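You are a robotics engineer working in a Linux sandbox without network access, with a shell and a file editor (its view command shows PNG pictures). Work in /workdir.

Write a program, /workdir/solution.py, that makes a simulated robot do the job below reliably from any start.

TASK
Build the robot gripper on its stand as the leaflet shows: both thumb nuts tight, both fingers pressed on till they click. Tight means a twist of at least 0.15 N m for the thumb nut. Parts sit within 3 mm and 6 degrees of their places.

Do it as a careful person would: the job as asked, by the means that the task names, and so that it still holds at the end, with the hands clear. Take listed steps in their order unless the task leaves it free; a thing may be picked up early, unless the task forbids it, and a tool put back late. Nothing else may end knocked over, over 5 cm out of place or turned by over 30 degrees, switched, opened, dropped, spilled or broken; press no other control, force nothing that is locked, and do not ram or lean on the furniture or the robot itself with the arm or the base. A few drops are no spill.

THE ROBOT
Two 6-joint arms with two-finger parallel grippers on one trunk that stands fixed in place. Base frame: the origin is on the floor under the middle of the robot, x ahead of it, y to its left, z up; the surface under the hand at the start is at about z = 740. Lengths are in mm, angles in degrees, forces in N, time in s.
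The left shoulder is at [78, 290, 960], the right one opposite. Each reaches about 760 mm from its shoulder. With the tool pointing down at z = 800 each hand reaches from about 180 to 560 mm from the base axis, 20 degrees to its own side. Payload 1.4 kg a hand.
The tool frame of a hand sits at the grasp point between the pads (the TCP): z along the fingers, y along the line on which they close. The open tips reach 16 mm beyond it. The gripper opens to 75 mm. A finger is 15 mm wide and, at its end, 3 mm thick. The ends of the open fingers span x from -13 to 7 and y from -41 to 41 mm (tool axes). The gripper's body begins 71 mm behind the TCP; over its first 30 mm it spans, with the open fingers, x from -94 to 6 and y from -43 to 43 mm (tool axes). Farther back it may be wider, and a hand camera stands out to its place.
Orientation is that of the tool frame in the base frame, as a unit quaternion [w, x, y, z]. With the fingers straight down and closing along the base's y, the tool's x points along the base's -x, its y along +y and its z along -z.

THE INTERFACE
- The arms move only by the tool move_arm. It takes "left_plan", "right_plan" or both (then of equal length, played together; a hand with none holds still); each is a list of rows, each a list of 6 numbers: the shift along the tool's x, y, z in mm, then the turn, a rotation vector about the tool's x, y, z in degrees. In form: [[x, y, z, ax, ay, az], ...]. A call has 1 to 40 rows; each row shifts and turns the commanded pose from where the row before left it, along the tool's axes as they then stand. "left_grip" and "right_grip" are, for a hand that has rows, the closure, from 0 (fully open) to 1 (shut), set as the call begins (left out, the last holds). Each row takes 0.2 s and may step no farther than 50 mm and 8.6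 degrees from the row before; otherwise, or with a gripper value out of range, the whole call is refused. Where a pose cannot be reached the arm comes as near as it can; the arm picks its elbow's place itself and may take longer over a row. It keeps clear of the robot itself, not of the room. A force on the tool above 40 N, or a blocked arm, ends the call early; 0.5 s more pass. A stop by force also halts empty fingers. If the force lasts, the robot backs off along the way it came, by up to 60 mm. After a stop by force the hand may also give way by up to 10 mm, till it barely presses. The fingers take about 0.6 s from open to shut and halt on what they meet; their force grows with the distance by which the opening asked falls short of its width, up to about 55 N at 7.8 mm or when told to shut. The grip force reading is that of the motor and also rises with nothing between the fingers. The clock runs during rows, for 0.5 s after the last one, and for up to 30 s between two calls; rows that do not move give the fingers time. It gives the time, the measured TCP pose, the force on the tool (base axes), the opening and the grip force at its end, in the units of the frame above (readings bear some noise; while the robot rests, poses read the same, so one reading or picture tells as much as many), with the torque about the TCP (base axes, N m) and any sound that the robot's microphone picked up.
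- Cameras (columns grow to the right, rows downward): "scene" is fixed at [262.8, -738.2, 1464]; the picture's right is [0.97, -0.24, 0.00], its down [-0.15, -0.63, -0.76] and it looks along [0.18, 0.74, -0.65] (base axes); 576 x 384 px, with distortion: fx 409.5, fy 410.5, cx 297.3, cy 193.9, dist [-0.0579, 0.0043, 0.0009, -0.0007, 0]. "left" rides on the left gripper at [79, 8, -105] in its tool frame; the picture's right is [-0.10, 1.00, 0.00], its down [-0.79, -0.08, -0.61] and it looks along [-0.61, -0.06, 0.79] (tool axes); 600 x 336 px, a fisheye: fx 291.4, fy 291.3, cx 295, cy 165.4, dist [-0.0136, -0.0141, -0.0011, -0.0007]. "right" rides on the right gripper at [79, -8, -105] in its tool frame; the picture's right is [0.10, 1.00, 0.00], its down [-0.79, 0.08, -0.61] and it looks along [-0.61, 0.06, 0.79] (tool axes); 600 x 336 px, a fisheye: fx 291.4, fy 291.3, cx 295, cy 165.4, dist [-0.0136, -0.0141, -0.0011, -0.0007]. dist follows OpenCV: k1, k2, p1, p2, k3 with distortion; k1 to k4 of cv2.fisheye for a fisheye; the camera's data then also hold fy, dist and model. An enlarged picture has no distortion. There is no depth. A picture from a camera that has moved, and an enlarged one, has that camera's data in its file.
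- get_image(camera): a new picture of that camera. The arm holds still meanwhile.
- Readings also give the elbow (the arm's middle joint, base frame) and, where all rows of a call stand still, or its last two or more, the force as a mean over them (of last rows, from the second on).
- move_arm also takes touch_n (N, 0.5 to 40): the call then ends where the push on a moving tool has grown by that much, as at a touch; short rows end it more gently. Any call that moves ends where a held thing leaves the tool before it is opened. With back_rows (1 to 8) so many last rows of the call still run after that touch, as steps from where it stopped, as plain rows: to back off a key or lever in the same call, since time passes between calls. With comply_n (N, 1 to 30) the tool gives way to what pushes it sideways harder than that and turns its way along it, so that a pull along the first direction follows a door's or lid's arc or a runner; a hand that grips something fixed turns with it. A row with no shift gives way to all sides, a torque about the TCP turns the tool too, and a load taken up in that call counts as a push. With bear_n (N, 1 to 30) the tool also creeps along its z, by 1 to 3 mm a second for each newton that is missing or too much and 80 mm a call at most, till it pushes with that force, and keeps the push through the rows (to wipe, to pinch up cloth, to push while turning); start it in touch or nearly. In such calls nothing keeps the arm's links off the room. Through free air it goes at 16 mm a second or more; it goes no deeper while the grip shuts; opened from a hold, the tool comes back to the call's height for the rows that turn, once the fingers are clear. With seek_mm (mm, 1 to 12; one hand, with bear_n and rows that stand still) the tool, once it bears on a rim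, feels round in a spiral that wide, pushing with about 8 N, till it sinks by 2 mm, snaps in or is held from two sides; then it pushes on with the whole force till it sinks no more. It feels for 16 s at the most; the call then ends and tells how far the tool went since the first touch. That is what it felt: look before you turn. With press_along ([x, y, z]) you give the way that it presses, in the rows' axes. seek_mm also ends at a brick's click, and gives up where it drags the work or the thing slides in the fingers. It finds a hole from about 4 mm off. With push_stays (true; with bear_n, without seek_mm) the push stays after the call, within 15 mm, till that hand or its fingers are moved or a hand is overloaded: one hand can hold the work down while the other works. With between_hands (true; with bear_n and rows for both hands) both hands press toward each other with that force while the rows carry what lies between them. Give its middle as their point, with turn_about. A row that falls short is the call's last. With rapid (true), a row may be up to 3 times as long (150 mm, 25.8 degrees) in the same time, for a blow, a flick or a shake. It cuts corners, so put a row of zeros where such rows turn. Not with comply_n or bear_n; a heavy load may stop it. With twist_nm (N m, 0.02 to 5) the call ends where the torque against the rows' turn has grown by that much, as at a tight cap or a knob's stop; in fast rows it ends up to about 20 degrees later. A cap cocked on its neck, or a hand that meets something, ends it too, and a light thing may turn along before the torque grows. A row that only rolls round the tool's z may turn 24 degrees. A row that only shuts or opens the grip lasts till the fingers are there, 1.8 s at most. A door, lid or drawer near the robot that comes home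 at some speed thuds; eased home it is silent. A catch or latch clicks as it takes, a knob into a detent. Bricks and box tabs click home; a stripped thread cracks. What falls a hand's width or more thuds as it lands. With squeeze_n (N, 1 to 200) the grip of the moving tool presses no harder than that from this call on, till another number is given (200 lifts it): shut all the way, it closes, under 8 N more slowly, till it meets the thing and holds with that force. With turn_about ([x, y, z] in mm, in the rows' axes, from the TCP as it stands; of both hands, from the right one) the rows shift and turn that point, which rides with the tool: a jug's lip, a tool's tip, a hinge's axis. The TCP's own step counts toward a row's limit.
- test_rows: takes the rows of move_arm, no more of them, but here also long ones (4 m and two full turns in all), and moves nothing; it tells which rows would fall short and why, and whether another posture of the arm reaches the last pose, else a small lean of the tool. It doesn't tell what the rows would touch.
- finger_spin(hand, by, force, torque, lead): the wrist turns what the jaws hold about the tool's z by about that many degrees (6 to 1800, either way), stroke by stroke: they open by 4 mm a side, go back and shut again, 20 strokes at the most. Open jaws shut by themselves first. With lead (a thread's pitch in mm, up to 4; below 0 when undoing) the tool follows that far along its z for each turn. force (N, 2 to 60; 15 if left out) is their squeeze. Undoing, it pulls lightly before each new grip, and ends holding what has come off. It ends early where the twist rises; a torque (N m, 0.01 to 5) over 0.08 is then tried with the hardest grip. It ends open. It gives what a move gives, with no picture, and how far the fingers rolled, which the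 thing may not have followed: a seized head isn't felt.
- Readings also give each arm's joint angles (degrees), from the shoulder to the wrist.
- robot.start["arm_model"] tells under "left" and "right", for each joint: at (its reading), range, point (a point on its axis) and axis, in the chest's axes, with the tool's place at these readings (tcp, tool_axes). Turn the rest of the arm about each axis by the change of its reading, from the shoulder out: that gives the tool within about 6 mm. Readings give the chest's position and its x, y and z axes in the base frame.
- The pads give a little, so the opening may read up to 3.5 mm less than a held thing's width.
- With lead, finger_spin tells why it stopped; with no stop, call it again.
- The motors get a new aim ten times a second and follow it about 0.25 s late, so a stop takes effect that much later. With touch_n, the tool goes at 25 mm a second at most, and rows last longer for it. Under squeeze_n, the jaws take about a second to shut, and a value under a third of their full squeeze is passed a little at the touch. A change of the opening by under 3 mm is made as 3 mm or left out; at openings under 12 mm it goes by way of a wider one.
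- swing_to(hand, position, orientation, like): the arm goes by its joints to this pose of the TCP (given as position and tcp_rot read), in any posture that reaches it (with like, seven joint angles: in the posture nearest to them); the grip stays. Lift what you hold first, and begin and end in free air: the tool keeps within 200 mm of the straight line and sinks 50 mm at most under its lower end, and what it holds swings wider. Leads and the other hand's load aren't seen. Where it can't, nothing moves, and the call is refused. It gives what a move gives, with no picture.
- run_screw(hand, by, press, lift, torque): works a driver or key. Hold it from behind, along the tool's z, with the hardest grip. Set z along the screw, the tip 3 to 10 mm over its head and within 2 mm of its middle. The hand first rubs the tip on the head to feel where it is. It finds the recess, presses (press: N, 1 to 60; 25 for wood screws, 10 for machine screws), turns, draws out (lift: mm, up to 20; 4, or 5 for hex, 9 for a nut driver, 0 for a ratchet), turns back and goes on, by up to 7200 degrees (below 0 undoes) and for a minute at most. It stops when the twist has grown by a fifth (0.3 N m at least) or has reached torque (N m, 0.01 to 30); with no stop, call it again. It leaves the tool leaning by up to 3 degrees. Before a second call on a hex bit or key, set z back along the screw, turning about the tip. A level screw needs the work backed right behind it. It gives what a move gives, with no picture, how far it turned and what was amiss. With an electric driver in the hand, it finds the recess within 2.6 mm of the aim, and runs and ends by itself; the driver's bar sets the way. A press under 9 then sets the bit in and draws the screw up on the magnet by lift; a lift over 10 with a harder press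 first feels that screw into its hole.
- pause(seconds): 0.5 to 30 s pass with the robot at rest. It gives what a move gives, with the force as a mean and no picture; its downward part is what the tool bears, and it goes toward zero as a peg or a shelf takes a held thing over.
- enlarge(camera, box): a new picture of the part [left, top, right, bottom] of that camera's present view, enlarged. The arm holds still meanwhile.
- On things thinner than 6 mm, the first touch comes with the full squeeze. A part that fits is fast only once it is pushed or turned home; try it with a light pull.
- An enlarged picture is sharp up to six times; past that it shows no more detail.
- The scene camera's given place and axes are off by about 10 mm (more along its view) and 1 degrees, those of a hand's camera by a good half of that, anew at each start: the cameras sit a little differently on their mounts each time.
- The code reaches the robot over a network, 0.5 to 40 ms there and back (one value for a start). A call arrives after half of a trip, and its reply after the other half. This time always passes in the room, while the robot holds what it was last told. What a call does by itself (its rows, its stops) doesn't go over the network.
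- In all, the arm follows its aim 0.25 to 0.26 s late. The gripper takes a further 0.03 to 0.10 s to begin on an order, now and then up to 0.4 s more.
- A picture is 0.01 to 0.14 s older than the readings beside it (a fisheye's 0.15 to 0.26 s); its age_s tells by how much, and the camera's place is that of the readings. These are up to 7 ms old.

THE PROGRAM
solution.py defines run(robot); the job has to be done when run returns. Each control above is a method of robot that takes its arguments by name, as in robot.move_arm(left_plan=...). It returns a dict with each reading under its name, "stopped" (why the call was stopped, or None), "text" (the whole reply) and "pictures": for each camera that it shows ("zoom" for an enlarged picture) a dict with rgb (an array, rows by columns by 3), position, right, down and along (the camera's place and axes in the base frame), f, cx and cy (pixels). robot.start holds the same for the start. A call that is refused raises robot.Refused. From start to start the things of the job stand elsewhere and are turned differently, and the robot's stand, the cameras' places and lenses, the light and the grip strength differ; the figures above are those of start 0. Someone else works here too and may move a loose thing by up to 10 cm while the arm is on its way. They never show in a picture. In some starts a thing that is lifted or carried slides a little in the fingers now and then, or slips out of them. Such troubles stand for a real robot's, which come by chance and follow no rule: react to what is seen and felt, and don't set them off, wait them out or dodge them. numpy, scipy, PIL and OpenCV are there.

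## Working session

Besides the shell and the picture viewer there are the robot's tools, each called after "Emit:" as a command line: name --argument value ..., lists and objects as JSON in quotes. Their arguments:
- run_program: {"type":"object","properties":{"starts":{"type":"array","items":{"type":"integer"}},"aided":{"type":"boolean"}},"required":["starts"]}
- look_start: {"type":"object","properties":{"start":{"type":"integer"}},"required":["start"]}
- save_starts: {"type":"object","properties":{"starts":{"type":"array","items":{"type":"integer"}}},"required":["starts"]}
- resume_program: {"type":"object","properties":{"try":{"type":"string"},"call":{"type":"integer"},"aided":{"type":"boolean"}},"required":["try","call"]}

Start 0 reads:
t: 0.0
left_position: [298.0, 145.3, 1007.3]
left_tcp_rot: [-0.003, 0.004, 1.0, -0.005]
left_contact_force: [-0.2, -0.6, -0.1]
left_moment: [-0.08, -0.04, 0.0]
left_width: 74.9
left_grasp_force: 0.1
left_joint angles: [28.4, 11.2, 0.0, 86.1, 82.7, 89.3, 27.9]
left_elbow: [123.0, 265.9, 1219.0]
right_position: [256.3, -95.8, 1029.7]
right_tcp_rot: [0.007, -0.007, 1.0, 0.0]
right_contact_force: [-0.5, -0.1, -0.6]
right_moment: [0.0, -0.01, 0.01]
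right_width: 74.9
right_grasp_force: 0.0
right_joint angles: [40.7, 10.1, 0.0, 82.1, 87.2, 90.6, 39.9]
right_elbow: [110.1, -256.9, 1220.0]
chest position: [-0.1, -0.0, 959.9]
chest axes: [[1.0, 0.0, 0.0], [0.0, 1.0, 0.0], [0.0, 0.0, 1.0]]
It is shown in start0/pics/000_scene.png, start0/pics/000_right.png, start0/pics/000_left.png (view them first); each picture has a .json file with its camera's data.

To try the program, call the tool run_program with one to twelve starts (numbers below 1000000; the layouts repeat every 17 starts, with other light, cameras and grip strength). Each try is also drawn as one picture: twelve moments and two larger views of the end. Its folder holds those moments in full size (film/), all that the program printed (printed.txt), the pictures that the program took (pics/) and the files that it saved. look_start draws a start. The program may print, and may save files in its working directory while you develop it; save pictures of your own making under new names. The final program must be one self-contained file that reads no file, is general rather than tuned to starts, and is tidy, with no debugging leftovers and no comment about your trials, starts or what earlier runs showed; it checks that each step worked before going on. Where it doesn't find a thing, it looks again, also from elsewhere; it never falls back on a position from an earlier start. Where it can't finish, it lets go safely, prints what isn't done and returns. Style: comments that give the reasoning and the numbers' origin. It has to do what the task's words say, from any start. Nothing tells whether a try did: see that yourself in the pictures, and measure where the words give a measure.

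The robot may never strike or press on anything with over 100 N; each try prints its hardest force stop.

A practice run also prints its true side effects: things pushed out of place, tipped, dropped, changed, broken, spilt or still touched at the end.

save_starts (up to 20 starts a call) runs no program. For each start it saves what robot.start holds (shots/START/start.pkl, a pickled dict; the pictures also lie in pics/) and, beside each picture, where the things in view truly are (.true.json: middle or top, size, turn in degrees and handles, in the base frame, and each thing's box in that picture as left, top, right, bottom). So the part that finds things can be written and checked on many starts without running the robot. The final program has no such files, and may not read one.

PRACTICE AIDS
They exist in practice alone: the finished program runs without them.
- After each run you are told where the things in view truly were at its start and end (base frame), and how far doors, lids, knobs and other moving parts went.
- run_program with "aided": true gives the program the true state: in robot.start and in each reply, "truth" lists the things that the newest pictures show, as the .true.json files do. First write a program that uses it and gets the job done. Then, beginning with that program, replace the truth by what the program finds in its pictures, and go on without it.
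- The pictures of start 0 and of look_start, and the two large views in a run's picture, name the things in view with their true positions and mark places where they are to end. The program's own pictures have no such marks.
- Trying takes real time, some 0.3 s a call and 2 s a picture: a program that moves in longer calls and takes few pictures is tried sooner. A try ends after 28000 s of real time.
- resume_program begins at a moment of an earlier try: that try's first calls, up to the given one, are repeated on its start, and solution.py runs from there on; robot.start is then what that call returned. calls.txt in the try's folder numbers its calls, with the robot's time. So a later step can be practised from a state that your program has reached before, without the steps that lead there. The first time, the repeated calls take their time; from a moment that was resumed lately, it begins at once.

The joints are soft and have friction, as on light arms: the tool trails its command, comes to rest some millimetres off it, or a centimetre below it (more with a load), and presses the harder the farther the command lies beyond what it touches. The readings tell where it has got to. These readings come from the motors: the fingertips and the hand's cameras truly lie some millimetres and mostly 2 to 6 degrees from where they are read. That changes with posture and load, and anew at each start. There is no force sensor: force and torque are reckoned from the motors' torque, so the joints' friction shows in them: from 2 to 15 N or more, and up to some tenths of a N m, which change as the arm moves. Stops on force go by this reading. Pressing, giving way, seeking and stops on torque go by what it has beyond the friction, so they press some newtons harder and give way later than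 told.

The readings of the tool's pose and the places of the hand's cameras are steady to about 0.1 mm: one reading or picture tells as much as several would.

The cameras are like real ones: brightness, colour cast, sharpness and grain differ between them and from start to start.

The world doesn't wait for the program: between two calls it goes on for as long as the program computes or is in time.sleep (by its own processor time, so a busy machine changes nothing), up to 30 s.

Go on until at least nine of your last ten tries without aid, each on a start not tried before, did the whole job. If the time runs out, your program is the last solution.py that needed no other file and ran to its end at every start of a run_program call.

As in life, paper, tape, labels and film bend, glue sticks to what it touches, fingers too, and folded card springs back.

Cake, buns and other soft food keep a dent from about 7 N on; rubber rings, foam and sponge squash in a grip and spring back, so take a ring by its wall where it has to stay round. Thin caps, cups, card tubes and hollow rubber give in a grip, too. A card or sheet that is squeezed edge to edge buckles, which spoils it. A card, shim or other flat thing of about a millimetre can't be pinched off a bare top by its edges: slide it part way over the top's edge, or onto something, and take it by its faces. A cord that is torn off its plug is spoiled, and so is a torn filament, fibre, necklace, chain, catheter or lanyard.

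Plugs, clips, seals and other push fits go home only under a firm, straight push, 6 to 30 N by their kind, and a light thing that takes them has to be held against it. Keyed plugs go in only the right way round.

```bash
cd /workdir; ls -laR . | head -50; nproc; free -g; python3 -c "import cv2, scipy, numpy; print(cv2.__version__, scipy.__version__, numpy.__version__)"; pip list 2>/dev/null
```

```text
.:
total 16
drwxr-xr-x  4 agent agent 4096 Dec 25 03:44 .
drwxr-xr-x 22 root  root  4096 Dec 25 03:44 ..
drwxr-xr-x  2 agent agent 4096 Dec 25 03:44 pics
drwxr-xr-x  3 agent agent 4096 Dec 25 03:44 start0

./pics:
total 8
drwxr-xr-x 2 agent agent 4096 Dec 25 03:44 .
drwxr-xr-x 4 agent agent 4096 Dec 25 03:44 ..

./start0:
total 12
drwxr-xr-x 3 agent agent 4096 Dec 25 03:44 .
drwxr-xr-x 4 agent agent 4096 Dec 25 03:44 ..
drwxr-xr-x 2 agent agent 4096 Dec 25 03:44 pics

./start0/pics:
total 860
drwxr-xr-x 2 agent agent   4096 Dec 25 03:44 .
drwxr-xr-x 3 agent agent   4096 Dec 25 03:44 ..
-rw-r--r-- 1 agent agent    274 Jan  1  1970 000_left.json
-rw-r--r-- 1 agent agent 263411 Jan  1  1970 000_left.png
-rw-r--r-- 1 agent agent    277 Jan  1  1970 000_right.json
-rw-r--r-- 1 agent agent 298179 Jan  1  1970 000_right.png
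-rw-r--r-- 1 agent agent    276 Jan  1  1970 000_scene.json
-rw-r--r-- 1 agent agent 294780 Jan  1  1970 000_scene.png
2
               total        used        free      shared  buff/cache   available
Mem:               3           0           3           0           0           3
Swap:              0           0           0
4.12.0 1.16.1 2.3.5
```

View /workdir/start0/pics/000_scene.png

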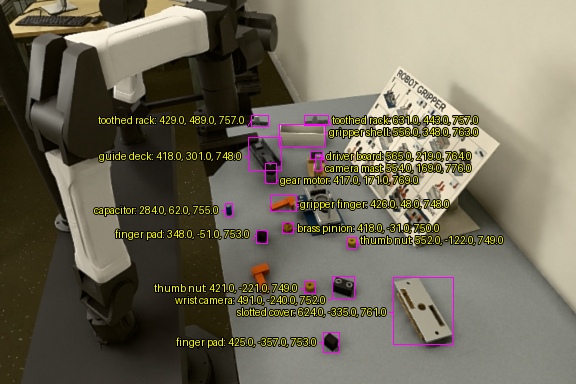

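View /workdir/start0/pics/000_right.png

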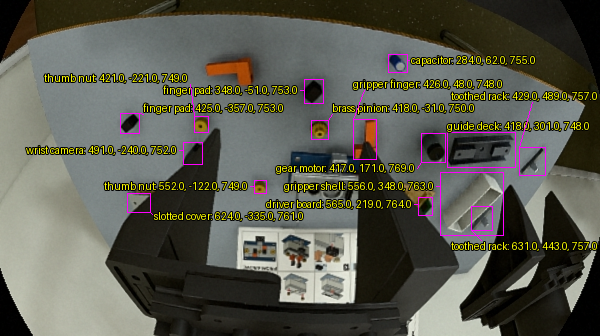

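View /workdir/start0/pics/000_left.png

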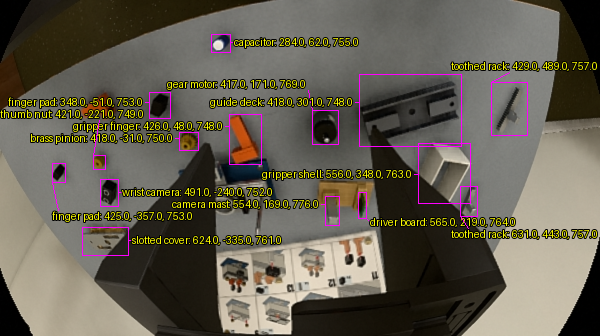

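Emit:
save_starts --starts '[0,1,2,3,4,5,6,7,8,9,10,11,12,13,14,15,16]'

```text
shots/0: start.pkl, pics/000_scene.true.json, pics/000_right.true.json, pics/000_left.true.json
shots/1: start.pkl, pics/000_scene.true.json, pics/000_right.true.json, pics/000_left.true.json
shots/2: start.pkl, pics/000_scene.true.json, pics/000_right.true.json, pics/000_left.true.json
shots/3: start.pkl, pics/000_scene.true.json, pics/000_right.true.json, pics/000_left.true.json
shots/4: start.pkl, pics/000_scene.true.json, pics/000_right.true.json, pics/000_left.true.json
shots/5: start.pkl, pics/000_scene.true.json, pics/000_right.true.json, pics/000_left.true.json
shots/6: start.pkl, pics/000_scene.true.json, pics/000_right.true.json, pics/000_left.true.json
shots/7: start.pkl, pics/000_scene.true.json, pics/000_right.true.json, pics/000_left.true.json
shots/8: start.pkl, pics/000_scene.true.json, pics/000_right.true.json, pics/000_left.true.json
shots/9: start.pkl, pics/000_scene.true.json, pics/000_right.true.json, pics/000_left.true.json
shots/10: start.pkl, pics/000_scene.true.json, pics/000_right.true.json, pics/000_left.true.json
shots/11: start.pkl, pics/000_scene.true.json, pics/000_right.true.json, pics/000_left.true.json
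shots/12: start.pkl, pics/000_scene.true.json, pics/000_right.true.json, pics/000_left.true.json
shots/13: start.pkl, pics/000_scene.true.json, pics/000_right.true.json, pics/000_left.true.json
shots/14: start.pkl, pics/000_scene.true.json, pics/000_right.true.json, pics/000_left.true.json
shots/15: start.pkl, pics/000_scene.true.json, pics/000_right.true.json, pics/000_left.true.json
shots/16: start.pkl, pics/000_scene.true.json, pics/000_right.true.json, pics/000_left.true.json
```

```bash
cd /workdir; cat start0/pics/*.json; ls -R shots | head -40
```

```text
{"position": [218.8, 155.0, 1112.8], "right": [0.107, 0.9942, -0.01], "down": [0.7894, -0.0789, 0.6088], "along": [0.6045, -0.0731, -0.7933], "f": 291.4, "cx": 295.0, "cy": 165.4, "fy": 291.3, "dist": [-0.0136, -0.0141, -0.0011, -0.0007], "model": "fisheye", "age_s": 0.248}{"position": [175.2, -104.7, 1133.8], "right": [-0.1108, 0.9938, -0.0004], "down": [0.7762, 0.0868, 0.6244], "along": [0.6206, 0.0689, -0.7811], "f": 291.4, "cx": 295.0, "cy": 165.4, "fy": 291.3, "dist": [-0.0136, -0.0141, -0.0011, -0.0007], "model": "fisheye", "age_s": 0.245}{"position": [262.8, -738.2, 1464.0], "right": [0.9712, -0.2383, 0.0], "down": [-0.1548, -0.6311, -0.7601], "along": [0.1811, 0.7382, -0.6498], "f": 409.5, "cx": 297.3, "cy": 193.9, "fy": 410.5, "dist": [-0.0579, 0.0043, 0.0009, -0.0007, 0], "model": "radial", "age_s": 0.025}shots:
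0
1
10
11
12
13
14
15
16
2
3
4
5
6
7
8
9

shots/0:
pics
start.pkl

shots/0/pics:
000_left.json
000_left.png
000_left.true.json
000_right.json
000_right.png
000_right.true.json
000_scene.json
000_scene.png
000_scene.true.json

shots/1:
pics
start.pkl

shots/1/pics:
000_left.json
```

```bash
cd /workdir; cat shots/0/pics/000_scene.true.json; echo; python3 -c "
import pickle
s=pickle.load(open('shots/0/start.pkl','rb'))
for k,v in s.items():
    if k=='pictures':
        for c,p in v.items(): print(c,{a:(b if a!='rgb' else b.shape) for a,b in p.items()})
    else: print(k,v)
"
```

```text
{"time_s": 0.0, "things": [{"name": "gear motor", "centre": [417.0, 171.0, 769.0], "size": [30.0, 30.0, 58.0], "yaw": 158.0, "tilt": 0, "foot_top_z": [740.0, 798.0], "box": [265, 163, 276, 183]}, {"name": "driver board", "centre": [565.0, 219.0, 764.0], "size": [8.0, 34.0, 36.0], "yaw": -102.0, "tilt": 2, "foot_top_z": [746.0, 782.0], "box": [310, 151, 322, 159]}, {"name": "capacitor", "centre": [284.0, 62.0, 755.0], "size": [16.0, 16.0, 30.0], "yaw": 88.0, "tilt": 0, "foot_top_z": [740.0, 770.0], "box": [225, 203, 232, 216]}, {"name": "gripper shell", "centre": [556.0, 348.0, 763.0], "size": [144.0, 56.0, 46.0], "yaw": -17.0, "tilt": 0, "foot_top_z": [740.0, 786.0], "box": [279, 124, 325, 146]}, {"name": "guide deck", "centre": [418.0, 301.0, 748.0], "size": [144.0, 56.0, 17.0], "yaw": -78.0, "tilt": 0, "foot_top_z": [740.0, 757.0], "box": [248, 137, 281, 170]}, {"name": "brass pinion", "centre": [418.0, -31.0, 750.0], "size": [22.0, 22.0, 20.0], "yaw": -167.0, "tilt": 0, "foot_top_z": [740.0, 760.0], "box": [282, 222, 293, 233]}, {"name": "slotted cover", "centre": [624.0, -335.0, 761.0], "size": [144.0, 56.0, 6.0], "yaw": -89.0, "tilt": 0, "foot_top_z": [758.0, 764.0], "box": [393, 277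, 453, 344]}, {"name": "toothed rack", "centre": [631.0, 443.0, 757.0], "size": [82.0, 12.0, 34.0], "yaw": -6.0, "tilt": 0, "foot_top_z": [740.0, 774.0], "box": [304, 115, 328, 125]}, {"name": "finger pad", "centre": [425.0, -357.0, 753.0], "size": [16.0, 23.0, 26.0], "yaw": 33.0, "tilt": 0, "foot_top_z": [740.0, 766.0], "box": [323, 332, 339, 352]}, {"name": "toothed rack", "centre": [429.0, 489.0, 757.0], "size": [82.0, 12.0, 34.0], "yaw": 157.0, "tilt": 0, "foot_top_z": [740.0, 774.0], "box": [251, 115, 268, 126]}, {"name": "finger pad", "centre": [348.0, -51.0, 753.0], "size": [16.0, 23.0, 26.0], "yaw": -125.0, "tilt": 0, "foot_top_z": [740.0, 766.0], "box": [256, 230, 267, 243]}, {"name": "camera mast", "centre": [554.0, 169.0, 776.0], "size": [14.0, 14.0, 60.0], "yaw": -102.0, "tilt": 0, "foot_top_z": [746.0, 806.0], "box": [315, 154, 321, 170]}, {"name": "wrist camera", "centre": [491.0, -240.0, 752.0], "size": [42.0, 24.0, 24.0], "yaw": -38.0, "tilt": 0, "foot_top_z": [740.0, 764.0], "box": [332, 276, 354, 298]}, {"name": "thumb nut", "centre": [552.0, -122.0, 749.0], "size": [22.0, 22.0, 18.0], "yaw": -80.0, "tilt": 0, "foot_top_z": [740.0, 758.0], "box": [347, 237, 356, 248]}, {"name": "gripper finger", "centre": [426.0, 48.0, 748.0], "size": [18.0, 36.0, 66.0], "yaw": -168.0, "tilt": 96, "foot_top_z": [735.0, 760.0], "box": [270, 195, 296, 211]}, {"name": "thumb nut", "centre": [421.0, -221.0, 749.0], "size": [22.0, 22.0, 18.0], "yaw": -147.0, "tilt": 0, "foot_top_z": [740.0, 758.0], "box": [304, 281, 315, 293]}]}
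stopped None
text t: 0.0
left_position: [298.0, 145.3, 1007.3]
left_tcp_rot: [-0.003, 0.004, 1.0, -0.005]
left_contact_force: [-0.2, -0.6, -0.1]
left_moment: [-0.08, -0.04, 0.0]
left_width: 74.9
left_grasp_force: 0.1
left_joint angles: [28.4, 11.2, 0.0, 86.1, 82.7, 89.3, 27.9]
left_elbow: [123.0, 265.9, 1219.0]
right_position: [256.3, -95.8, 1029.7]
right_tcp_rot: [0.007, -0.007, 1.0, 0.0]
right_contact_force: [-0.5, -0.1, -0.6]
right_moment: [0.0, -0.01, 0.01]
right_width: 74.9
right_grasp_force: 0.0
right_joint angles: [40.7, 10.1, 0.0, 82.1, 87.2, 90.6, 39.9]
right_elbow: [110.1, -256.9, 1220.0]
chest position: [-0.1, -0.0, 959.9]
chest axes: [[1.0, 0.0, 0.0], [0.0, 1.0, 0.0], [0.0, 0.0, 1.0]]
t 0.0
left_position [298.0, 145.3, 1007.3]
left_tcp_rot [-0.003, 0.004, 1.0, -0.005]
left_contact_force [-0.2, -0.6, -0.1]
left_moment [-0.08, -0.04, 0.0]
left_width 74.9
left_grasp_force 0.1
left_joint angles [28.4, 11.2, 0.0, 86.1, 82.7, 89.3, 27.9]
left_elbow [123.0, 265.9, 1219.0]
right_position [256.3, -95.8, 1029.7]
right_tcp_rot [0.007, -0.007, 1.0, 0.0]
right_contact_force [-0.5, -0.1, -0.6]
right_moment [0.0, -0.01, 0.01]
right_width 74.9
right_grasp_force 0.0
right_joint angles [40.7, 10.1, 0.0, 82.1, 87.2, 90.6, 39.9]
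right_elbow [110.1, -256.9, 1220.0]
chest position [-0.1, -0.0, 959.9]
chest axes [[1.0, 0.0, 0.0], [0.0, 1.0, 0.0], [0.0, 0.0, 1.0]]
scene {'position': array([ 262.8, -738.2, 1464. ]), 'right': array([ 0.9712, -0.2383,  0.    ]), 'down': array([-0.1548, -0.6311, -0.7601]), 'along': array([ 0.1811,  0.7382, -0.6498]), 'f': 409.5, 'cx': 297.3, 'cy': 193.9, 'fy': 410.5, 'dist': array([-0.0579,  0.0043,  0.0009, -0.0007,  0.    ]), 'model': 'radial', 'age_s': 0.025, 'rgb': (384, 576, 3)}
right {'position': array([ 175.2, -104.7, 1133.8]), 'right': array([-1.108e-01,  9.938e-01, -4.000e-04]), 'down': array([0.7762, 0.0868, 0.6244]), 'along': array([ 0.6206,  0.0689, -0.7811]), 'f': 291.4, 'cx': 295.0, 'cy': 165.4, 'fy': 291.3, 'dist': array([-0.0136, -0.0141, -0.0011, -0.0007]), 'model': 'fisheye', 'age_s': 0.245, 'rgb': (336, 600, 3)}
left {'position': array([ 218.8,  155. , 1112.8]), 'right': array([ 0.107 ,  0.9942, -0.01  ]), 'down': array([ 0.7894, -0.0789,  0.6088]), 'along': array([ 0.6045, -0.0731, -0.7933]), 'f': 291.4, 'cx': 295.0, 'cy': 165.4, 'fy': 291.3, 'dist': array([-0.0136, -0.0141, -0.0011, -0.0007]), 'model': 'fisheye', 'age_s': 0.248, 'rgb': (336, 600, 3)}
arm_model {'left': {'at': [28.44, 11.19, 0.0, 86.15, 82.66, 89.27, 27.91], 'range': [[-148.0, 173.0], [-88.0, 118.0], [0.0, 0.0], [2.0, 175.0], [-88.0, 88.0], [2.0, 178.0], [-118.0, 118.0]], 'point': [[60.0, 300.0, -40.9], [77.6, 290.5, 0.0], [77.6, 290.5, 0.0], [122.6, 266.1, 259.0], [343.1, 146.7, 287.2], [377.8, 127.9, 213.2], [342.8, 146.3, 177.9]], 'axis': [[0.0, 0.0, -1.0], [0.4762, 0.8793, 0.0], [0.0, 0.0, 0.0], [0.4762, 0.8793, 0.0], [0.4762, 0.8793, 0.0], [0.8793, -0.4762, 0.0], [0.0061, 0.0112, 0.9999]], 'slides': [False, False, False, False, False, False, False], 'tcp': [298.0, 145.3, 47.2],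 'tool_axes': [[-0.9999, 0.0093, 0.006], [0.0092, 0.9999, -0.0113], [-0.0061, -0.0112, -0.9999]]}, 'right': {'at': [40.71, 10.07, 0.0, 82.08, 87.23, 90.56, 39.92], 'range': [[-148.0, 173.0], [-88.0, 118.0], [0.0, 0.0], [2.0, 175.0], [-88.0, 88.0], [2.0, 178.0], [-118.0, 118.0]], 'point': [[60.0, -300.0, -40.9], [75.1, -286.9, 0.0], [75.1, -286.9, 0.0], [110.1, -256.8, 259.9], [297.4, -95.7, 310.7], [328.0, -69.4, 237.1], [298.6, -95.2, 201.4]], 'axis': [[0.0, 0.0, 1.0], [-0.6523, 0.758, 0.0], [0.0, 0.0, 0.0], [-0.6523, 0.758, 0.0], [-0.6523, 0.758, 0.0], [-0.7579, -0.6522, -0.0109], [0.0147, -0.0003, -0.9999]], 'slides': [False, False, False, False, False, False, False], 'tcp': [256.5, -95.8, 69.8], 'tool_axes': [[-0.9998, -0.0138, -0.0146], [-0.0138, 0.9999, -0.0005], [0.0147, -0.0003, -0.9999]]}}
```

```bash
cd /workdir; mkdir -p tmp; python3 -c "
import cv2
for c in ['scene','left','right']:
    im=cv2.imread(f'shots/0/pics/000_{c}.png'); cv2.imwrite(f'tmp/{c}.png',cv2.resize(im,None,fx=2.5,fy=2.5,interpolation=cv2.INTER_CUBIC))
"
```

```text
(no output)
```

View /workdir/tmp/scene.png

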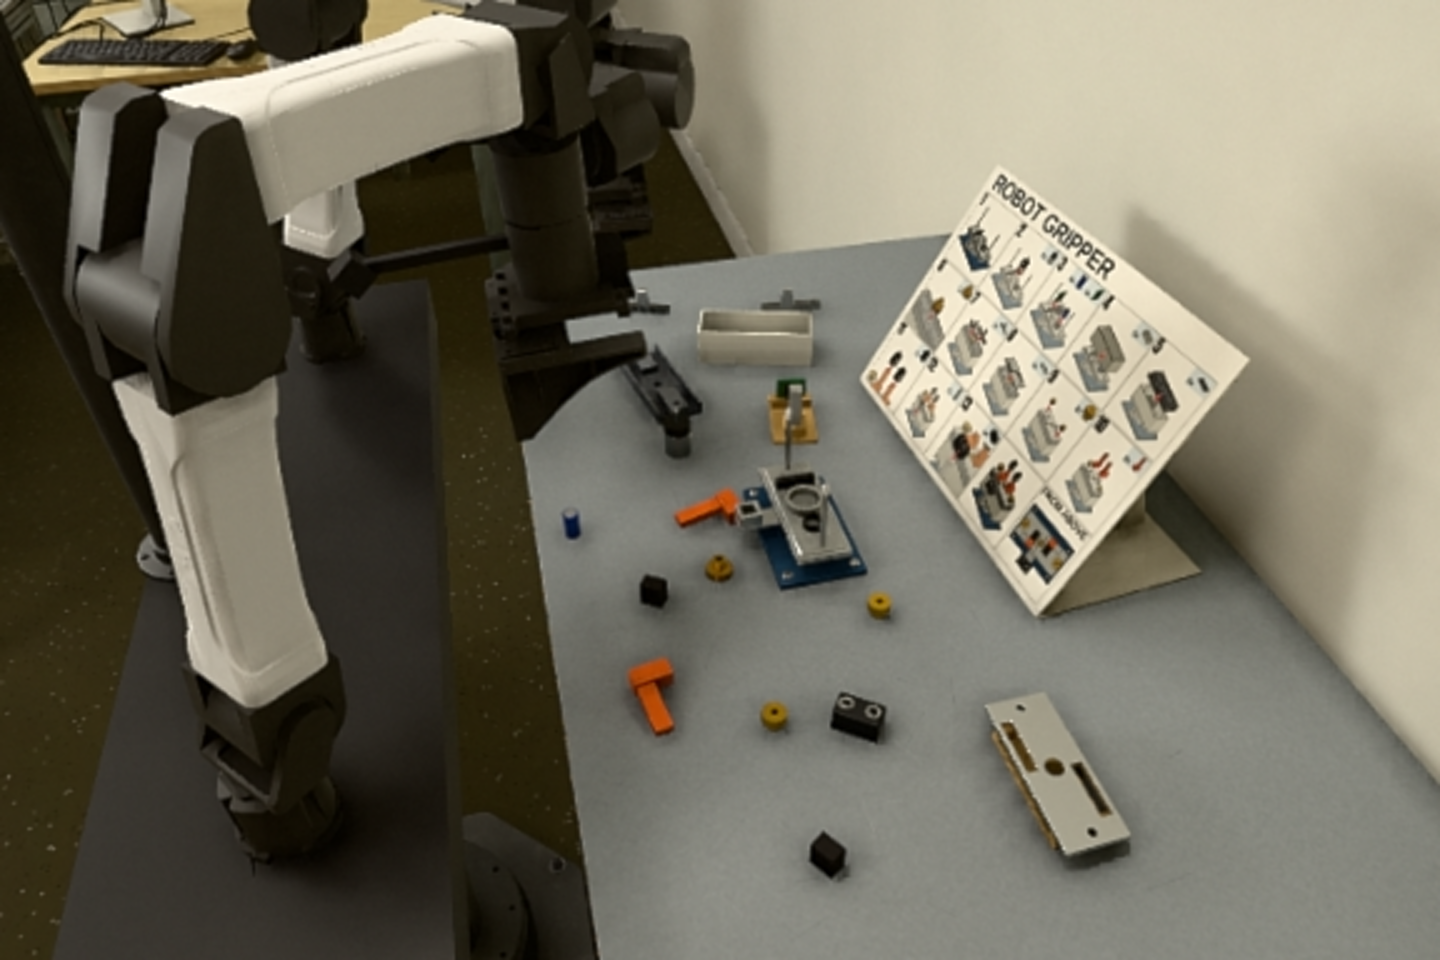

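```bash
cd /workdir; python3 -c "
import cv2, numpy as np
ims=[cv2.imread(f'shots/{i}/pics/000_scene.png') for i in range(1,10)]
cv2.imwrite('tmp/m.png',np.vstack([np.hstack(ims[i:i+3]) for i in range(0,9,3)]))
ims=[cv2.imread(f'shots/{i}/pics/000_scene.png') for i in [10,11,12,13,14,15,16,0,0]]
cv2.imwrite('tmp/m2.png',np.vstack([np.hstack(ims[i:i+3]) for i in range(0,9,3)]))
"
cat > solution.py <<'EOF'
import numpy as np
def run(robot):
    print(robot.start.keys())
    print([a for a in dir(robot) if not a.startswith('__')])
    t=robot.start.get('truth')
    print(t)
    r=robot.enlarge(camera='scene', box=[340,60,505,250])
    print(r['text'])
    print({k:(v if k!='rgb' else v.shape) for k,v in r['pictures']['zoom'].items()})
    r=robot.enlarge(camera='scene', box=[270,160,366,240])
    print(r.get('truth'))
    r=robot.enlarge(camera='left', box=[215,230,390,336])
    print({k:(v if k!='rgb' else v.shape) for k,v in r['pictures']['zoom'].items()})
    r=robot.enlarge(camera='right', box=[230,220,365,310])
EOF
```

```text
(no output)
```

View /workdir/tmp/m.png

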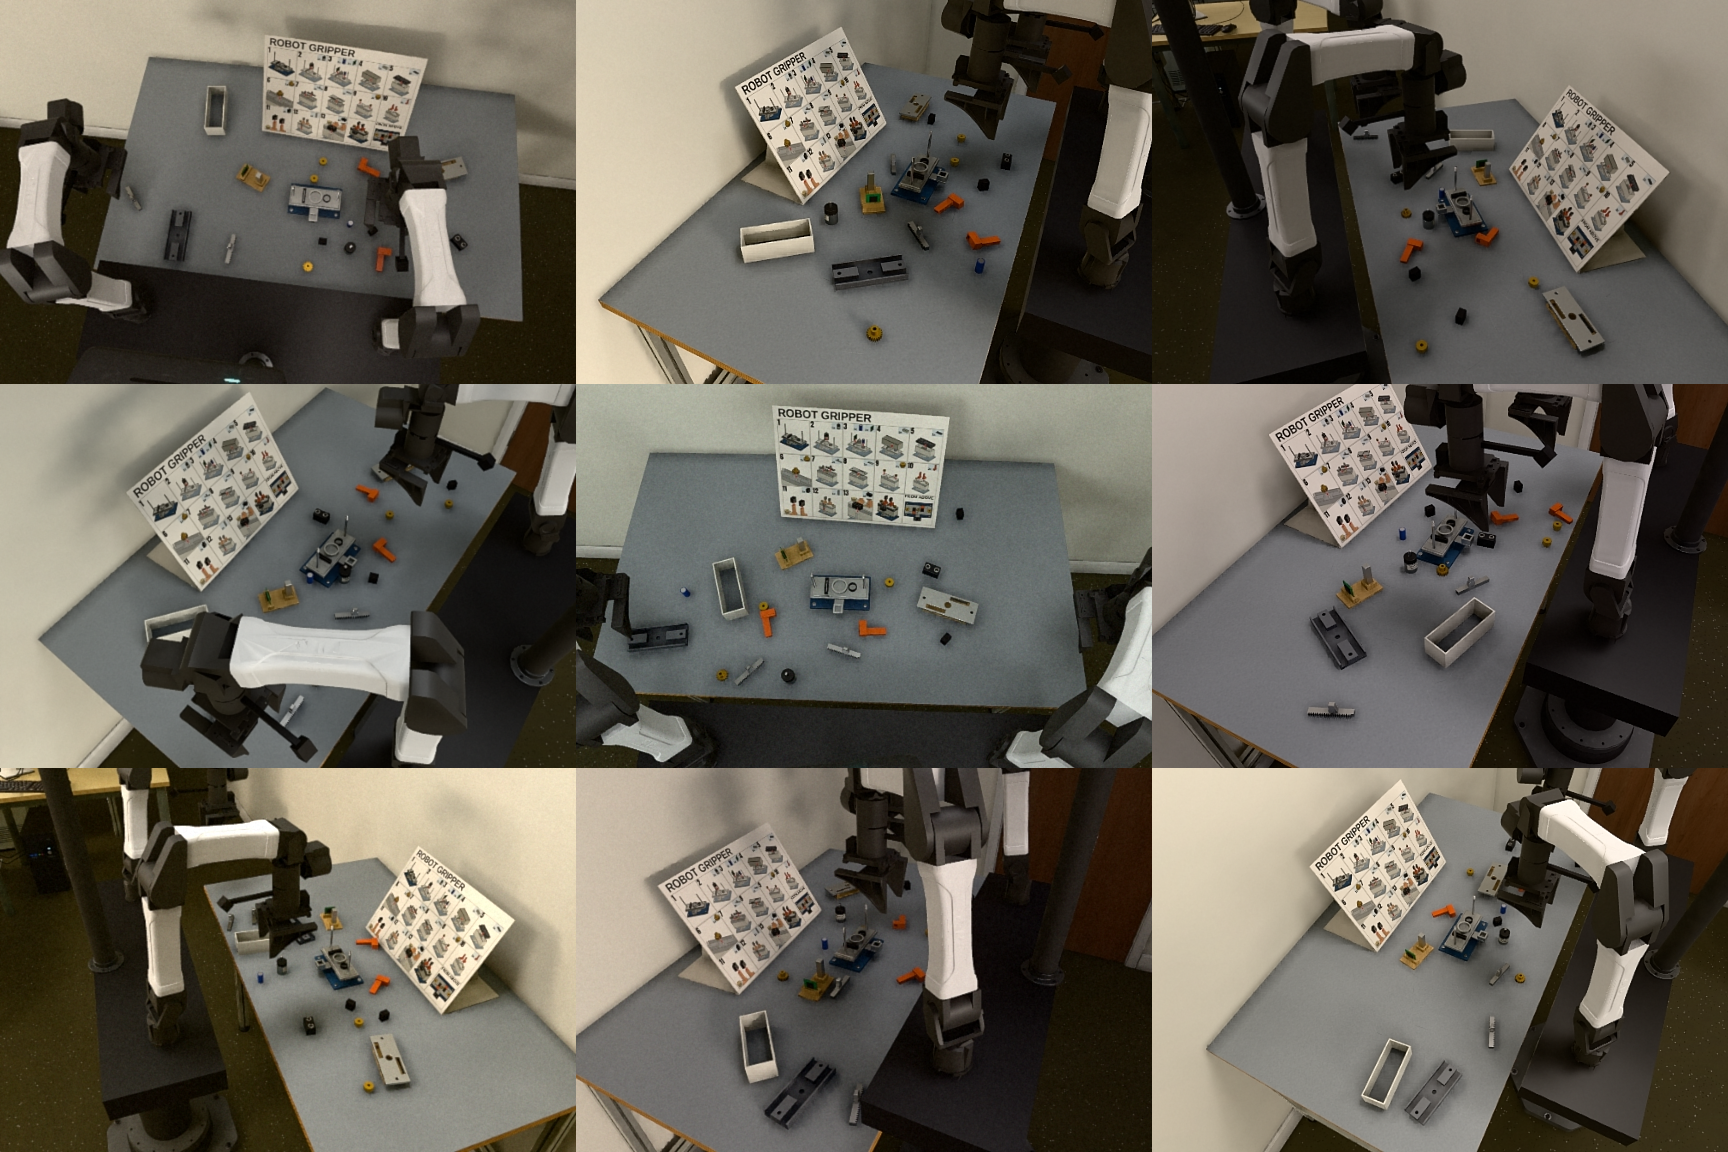

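View /workdir/tmp/m2.png

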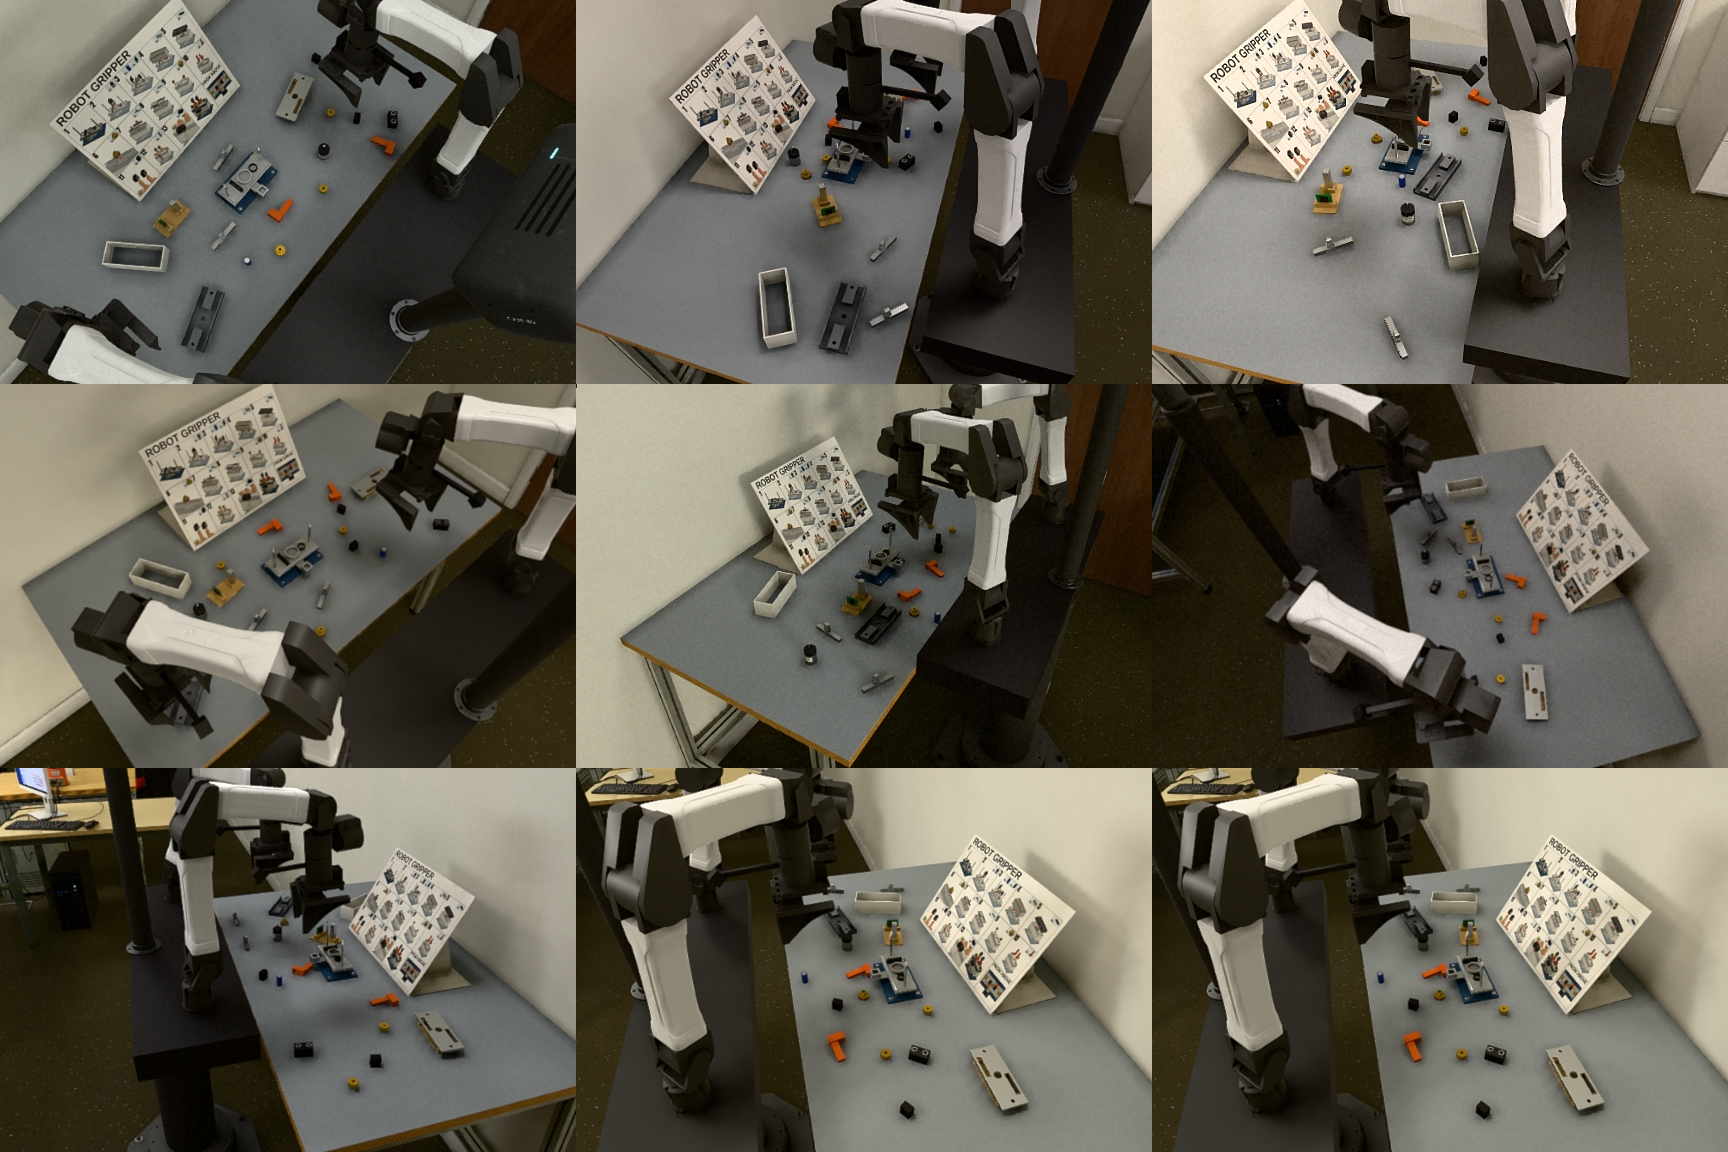

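Emit:
run_program --starts '[0]' --aided true

```text
start 0: the program ran to its end; ended at 0 s after 4 calls; force stops 0; side effects: none; picture: runs/002_start0/film.png
truly, at the start (base frame, mm): gear motor middle [417.0, 171.0, 769.0], turned 158.0 degrees; driver board middle [565.0, 219.0, 764.0], turned -102.0 degrees; capacitor middle [284.0, 62.0, 755.0], turned 88.0 degrees; gripper shell middle [556.0, 348.0, 763.0], turned -17.0 degrees; guide deck middle [418.0, 301.0, 748.0], turned -78.0 degrees; brass pinion middle [418.0, -31.0, 750.0], turned -167.0 degrees; slotted cover middle [624.0, -335.0, 761.0], turned -89.0 degrees; toothed rack middle [631.0, 443.0, 757.0], turned -6.0 degrees; finger pad middle [425.0, -357.0, 753.0], turned 33.0 degrees; toothed rack middle [429.0, 489.0, 757.0], turned 157.0 degrees; finger pad middle [348.0, -51.0, 753.0], turned -125.0 degrees; camera mast middle [554.0, 169.0, 776.0], turned -102.0 degrees; wrist camera middle [491.0, -240.0, 752.0], turned -38.0 degrees; thumb nut middle [552.0, -122.0, 749.0], turned -80.0 degrees; gripper finger middle [426.0, 48.0, 748.0], turned -168.0 degrees; thumb nut middle [421.0, -221.0, 749.0], turned -147.0 degrees
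truly, at the end (base frame, mm): gear motor middle [417.0, 171.0, 769.0], turned 158.0 degrees; driver board middle [565.0, 219.0, 764.0], turned -102.0 degrees; capacitor middle [284.0, 62.0, 755.0], turned 88.0 degrees; gripper shell middle [556.0, 348.0, 763.0], turned -17.0 degrees; guide deck middle [418.0, 301.0, 748.0], turned -78.0 degrees; brass pinion middle [418.0, -31.0, 750.0], turned -167.0 degrees; slotted cover middle [624.0, -335.0, 761.0], turned -89.0 degrees; toothed rack middle [631.0, 443.0, 757.0], turned -6.0 degrees; finger pad middle [425.0, -357.0, 753.0], turned 33.0 degrees; toothed rack middle [429.0, 489.0, 757.0], turned 157.0 degrees; finger pad middle [348.0, -51.0, 753.0], turned -125.0 degrees; camera mast middle [554.0, 169.0, 776.0], turned -102.0 degrees; wrist camera middle [491.0, -240.0, 752.0], turned -38.0 degrees; thumb nut middle [552.0, -122.0, 749.0], turned -80.0 degrees; gripper finger middle [426.0, 48.0, 748.0], turned -168.0 degrees; thumb nut middle [421.0, -221.0, 749.0], turned -147.0 degrees
 'centre': [417.0, 171.0, 769.0], 'size': [30.0, 30.0, 58.0], 'yaw': 158.0, 'tilt': 0, 'foot_top_z': [740.0, 798.0]}, {'name': 'driver board', 'centre': [565.0, 219.0, 764.0], 'size': [8.0, 34.0, 36.0], 'yaw': -102.0, 'tilt': 2, 'foot_top_z': [746.0, 782.0]}, {'name': 'capacitor', 'centre': [284.0, 62.0, 755.0], 'size': [16.0, 16.0, 30.0], 'yaw': 88.0, 'tilt': 0, 'foot_top_z': [740.0, 770.0]}, {'name': 'gripper shell', 'centre': [556.0, 348.0, 763.0], 'size': [144.0, 56.0, 46.0], 'yaw': -17.0, 'tilt': 0, 'foot_top_z': [740.0, 786.0]}, {'name': 'guide deck', 'centre': [418.0, 301.0, 748.0], 'size': [144.0, 56.0, 17.0], 'yaw': -78.0, 'tilt': 0, 'foot_top_z': [740.0, 757.0]}, {'name': 'brass pinion', 'centre': [418.0, -31.0, 750.0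], 'size': [22.0, 22.0, 20.0], 'yaw': -167.0, 'tilt': 0, 'foot_top_z': [740.0, 760.0]}, {'name': 'slotted cover', 'centre': [624.0, -335.0, 761.0], 'size': [144.0, 56.0, 6.0], 'yaw': -89.0, 'tilt': 0, 'foot_top_z': [758.0, 764.0]}, {'name': 'toothed rack', 'centre': [631.0, 443.0, 757.0], 'size': [82.0, 12.0, 34.0], 'yaw': -6.0, 'tilt': 0, 'foot_top_z': [740.0, 774.0]}, {'name': 'finger pad', 'centre': [425.0, -357.0, 753.0], 'size': [16.0, 23.0, 26.0], 'yaw': 33.0, 'tilt': 0, 'foot_top_z': [740.0, 766.0]}, {'name': 'toothed rack', 'centre': [429.0, 489.0, 757.0], 'size': [82.0, 12.0, 34.0], 'yaw': 157.0, 'tilt': 0, 'foot_top_z': [740.0, 774.0]}, {'name': 'finger pad', 'centre': [348.0, -51.0, 753.0], 'size': [16.0, 23.0, 26.0], 'yaw': -125.0, 'tilt': 0, 'foot_top_z': [740.0, 766.0]}, {'name': 'camera mast', 'centre': [554.0, 169.0, 776.0], 'size': [14.0, 14.0, 60.0], 'yaw': -102.0, 'tilt': 0, 'foot_top_z': [746.0, 806.0]}, {'name': 'wrist camera', 'centre': [491.0, -240.0, 752.0], 'size': [42.0, 24.0, 24.0], 'yaw': -38.0, 'tilt': 0, 'foot_top_z': [740.0, 764.0]}, {'name': 'thumb nut', 'centre': [552.0, -122.0, 749.0], 'size': [22.0, 22.0, 18.0], 'yaw': -80.0, 'tilt': 0, 'foot_top_z': [740.0, 758.0]}, {'name': 'gripper finger', 'centre': [426.0, 48.0, 748.0], 'size': [18.0, 36.0, 66.0], 'yaw': -168.0, 'tilt': 96, 'foot_top_z': [735.0, 760.0]}, {'name': 'thumb nut', 'centre': [421.0, -221.0, 749.0], 'size': [22.0, 22.0, 18.0], 'yaw': -147.0, 'tilt': 0, 'foot_top_z': [740.0, 758.0]}]
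{'position': array([ 218.8,  155. , 1112.8]), 'right': array([ 0.1071,  0.9942, -0.0103]), 'down': array([ 0.7894, -0.0788,  0.6088]), 'along': array([ 0.6045, -0.0733, -0.7933]), 'f': 839.2, 'cx': 272.1, 'cy': -89.2, 'age_s': 0.238, 'rgb': (600, 600, 3)}
```

```bash
cd /workdir; ls -R runs | head -40; head -c 1500 runs/002_start0/printed.txt; cat runs/002_start0/calls.txt
```

```text
runs:
002_start0

runs/002_start0:
calls.txt
film
film.png
pics
printed.txt
solution.py

runs/002_start0/film:
00_0s.png
01_0s.png
02_0s.png
03_0s.png
04_0s.png
05_0s.png
06_0s.png
07_0s.png
08_0s.png
09_0s.png
10_0s.png
11_0s.png

runs/002_start0/pics:
000_left.json
000_left.png
000_right.json
000_right.png
000_scene.json
000_scene.png
001_zoom.json
001_zoom.png
002_zoom.json
002_zoom.png
003_zoom.json
003_zoom.png
004_zoom.json
004_zoom.png
dict_keys(['stopped', 'text', 't', 'left_position', 'left_tcp_rot', 'left_contact_force', 'left_moment', 'left_width', 'left_grasp_force', 'left_joint angles', 'left_elbow', 'right_position', 'right_tcp_rot', 'right_contact_force', 'right_moment', 'right_width', 'right_grasp_force', 'right_joint angles', 'right_elbow', 'chest position', 'chest axes', 'truth', 'pictures', 'arm_model'])
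['Refused', '_answer', '_n', 'start']
[{'name': 'gear motor', 'centre': [417.0, 171.0, 769.0], 'size': [30.0, 30.0, 58.0], 'yaw': 158.0, 'tilt': 0, 'foot_top_z': [740.0, 798.0]}, {'name': 'driver board', 'centre': [565.0, 219.0, 764.0], 'size': [8.0, 34.0, 36.0], 'yaw': -102.0, 'tilt': 2, 'foot_top_z': [746.0, 782.0]}, {'name': 'capacitor', 'centre': [284.0, 62.0, 755.0], 'size': [16.0, 16.0, 30.0], 'yaw': 88.0, 'tilt': 0, 'foot_top_z': [740.0, 770.0]}, {'name': 'gripper shell', 'centre': [556.0, 348.0, 763.0], 'size': [144.0, 56.0, 46.0], 'yaw': -17.0, 'tilt': 0, 'foot_top_z': [740.0, 786.0]}, {'name': 'guide deck', 'centre': [418.0, 301.0, 748.0], 'size': [144.0, 56.0, 17.0], 'yaw': -78.0, 'tilt': 0, 'foot_top_z': [740.0, 757.0]}, {'name': 'brass pinion', 'centre': [418.0, -31.0, 750.0], 'size': [22.0, 22.0, 20.0], 'yaw': -167.0, 'tilt': 0, 'foot_top_z': [740.0, 760.0]}, {'name': 'slotted cover', 'centre': [624.0, -335.0, 761.0], 'size': [144.0, 56.0, 6.0], 'yaw': -89.0, 'tilt': 0, 'foot_top_z': [758.0, 764.0]}, {'name': 'toothed rack', 'centre': [631.0, 443.0, 757.0], 'size': [82.0, 12.0, 34.1 0.0 s enlarge
2 0.1 s enlarge
3 0.1 s enlarge
4 0.1 s enlarge
```

View /workdir/runs/002_start0/pics/002_zoom.png

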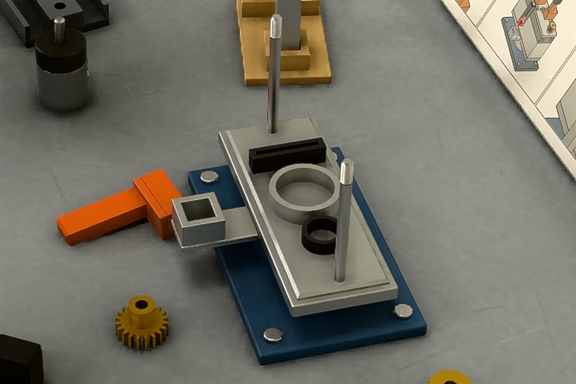

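View /workdir/runs/002_start0/film.png

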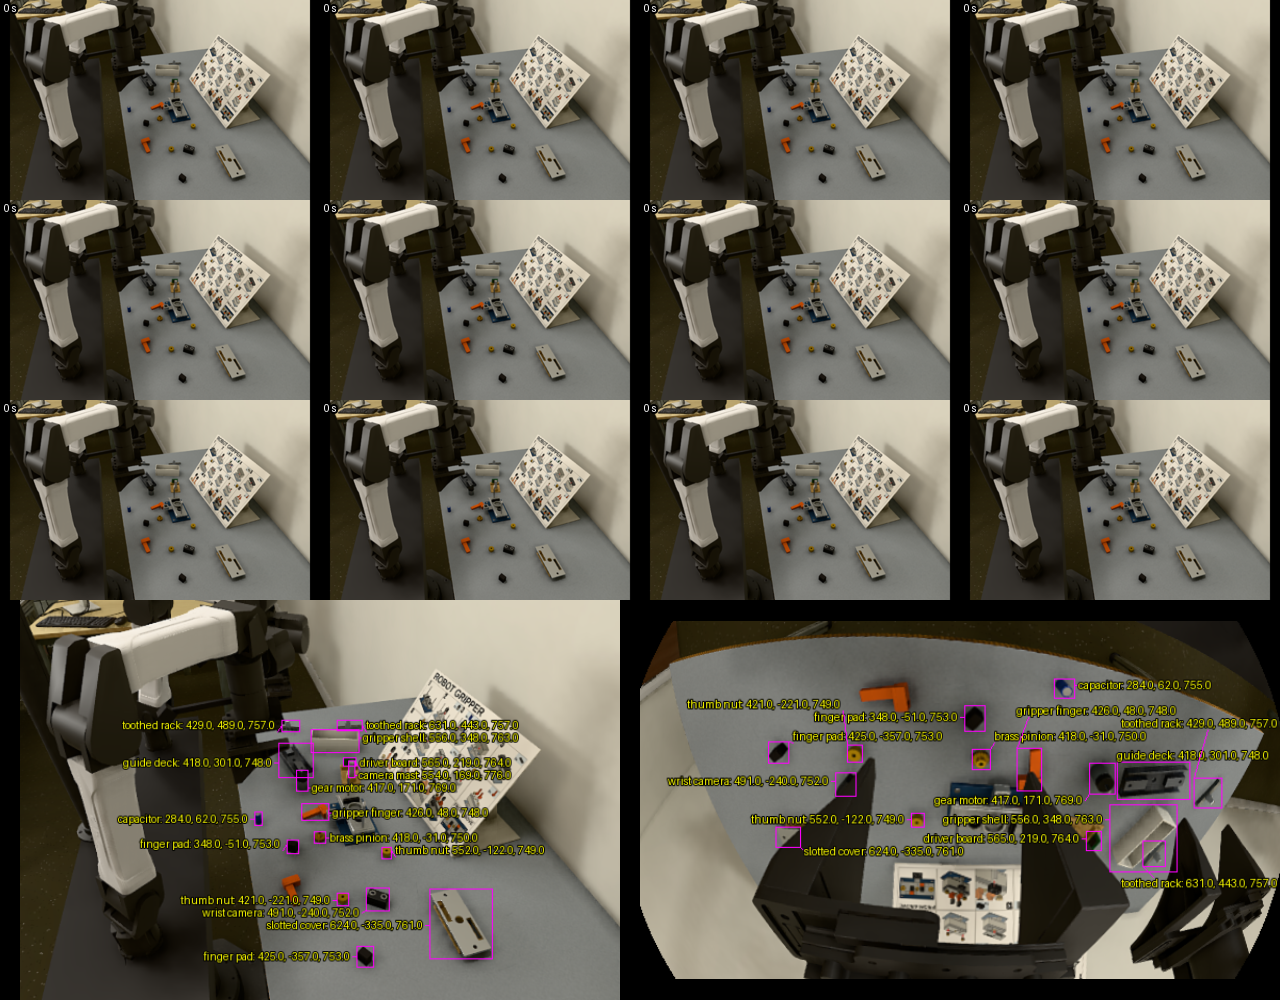

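```bash
cd /workdir; cat > solution.py <<'EOF'
import numpy as np
def run(robot):
    for y in [34,68,102]:
        for x in [196,228,262,294,326]:
            r=robot.enlarge(camera='scene', box=[x-4,y-2,x+50,y+42])
EOF
```

```text
(no output)
```

Emit:
run_program --starts '[5]'

```text
start 5: the program ran to its end; ended at 0 s after 15 calls; force stops 0; side effects: none; picture: runs/003_start5/film.png
truly, at the start (base frame, mm): gear motor middle [244.0, 161.0, 769.0], turned 76.0 degrees; driver board middle [555.0, 206.0, 764.0], turned -61.0 degrees; capacitor middle [448.0, 449.0, 755.0], turned 139.0 degrees; gripper shell middle [458.0, 331.0, 763.0], turned -160.0 degrees; guide deck middle [329.0, 498.0, 748.0], turned 99.0 degrees; brass pinion middle [244.0, 324.0, 750.0], turned -100.0 degrees; slotted cover middle [433.0, -214.0, 761.0], turned -107.0 degrees; toothed rack middle [255.0, 259.0, 757.0], turned 136.0 degrees; finger pad middle [349.0, -208.0, 753.0], turned 48.0 degrees; toothed rack middle [313.0, 37.0, 757.0], turned 75.0 degrees; finger pad middle [702.0, -257.0, 753.0], turned 99.0 degrees; camera mast middle [580.0, 162.0, 776.0], turned -61.0 degrees; wrist camera middle [531.0, -176.0, 752.0], turned 69.0 degrees; thumb nut middle [417.0, 244.0, 749.0], turned -29.0 degrees; gripper finger middle [372.0, -29.0, 748.0], turned -85.0 degrees; thumb nut middle [493.0, -68.0, 749.0], turned 116.0 degrees
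truly, at the end (base frame, mm): gear motor middle [244.0, 161.0, 769.0], turned 76.0 degrees; driver board middle [555.0, 206.0, 764.0], turned -61.0 degrees; capacitor middle [448.0, 449.0, 755.0], turned 139.0 degrees; gripper shell middle [458.0, 331.0, 763.0], turned -160.0 degrees; guide deck middle [329.0, 498.0, 748.0], turned 99.0 degrees; brass pinion middle [244.0, 324.0, 750.0], turned -100.0 degrees; slotted cover middle [433.0, -214.0, 761.0], turned -107.0 degrees; toothed rack middle [255.0, 259.0, 757.0], turned 136.0 degrees; finger pad middle [349.0, -208.0, 753.0], turned 48.0 degrees; toothed rack middle [313.0, 37.0, 757.0], turned 75.0 degrees; finger pad middle [702.0, -257.0, 753.0], turned 99.0 degrees; camera mast middle [580.0, 162.0, 776.0], turned -61.0 degrees; wrist camera middle [531.0, -176.0, 752.0], turned 69.0 degrees; thumb nut middle [417.0, 244.0, 749.0], turned -29.0 degrees; gripper finger middle [372.0, -29.0, 748.0], turned -85.0 degrees; thumb nut middle [493.0, -68.0, 749.0], turned 116.0 degrees
```

```bash
cd /workdir; python3 -c "
import cv2, numpy as np
ims=[cv2.imread(f'runs/003_start5/pics/{i:03d}_zoom.png') for i in range(1,16)]
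print(ims[0].shape)
cv2.imwrite('tmp/l1.png',np.vstack([np.hstack(ims[0:3]),np.hstack(ims[3:6]),np.hstack(ims[6:9])]))
cv2.imwrite('tmp/l2.png',np.vstack([np.hstack(ims[9:12]),np.hstack(ims[12:15])]))
"
```

```text
(384, 576, 3)
```

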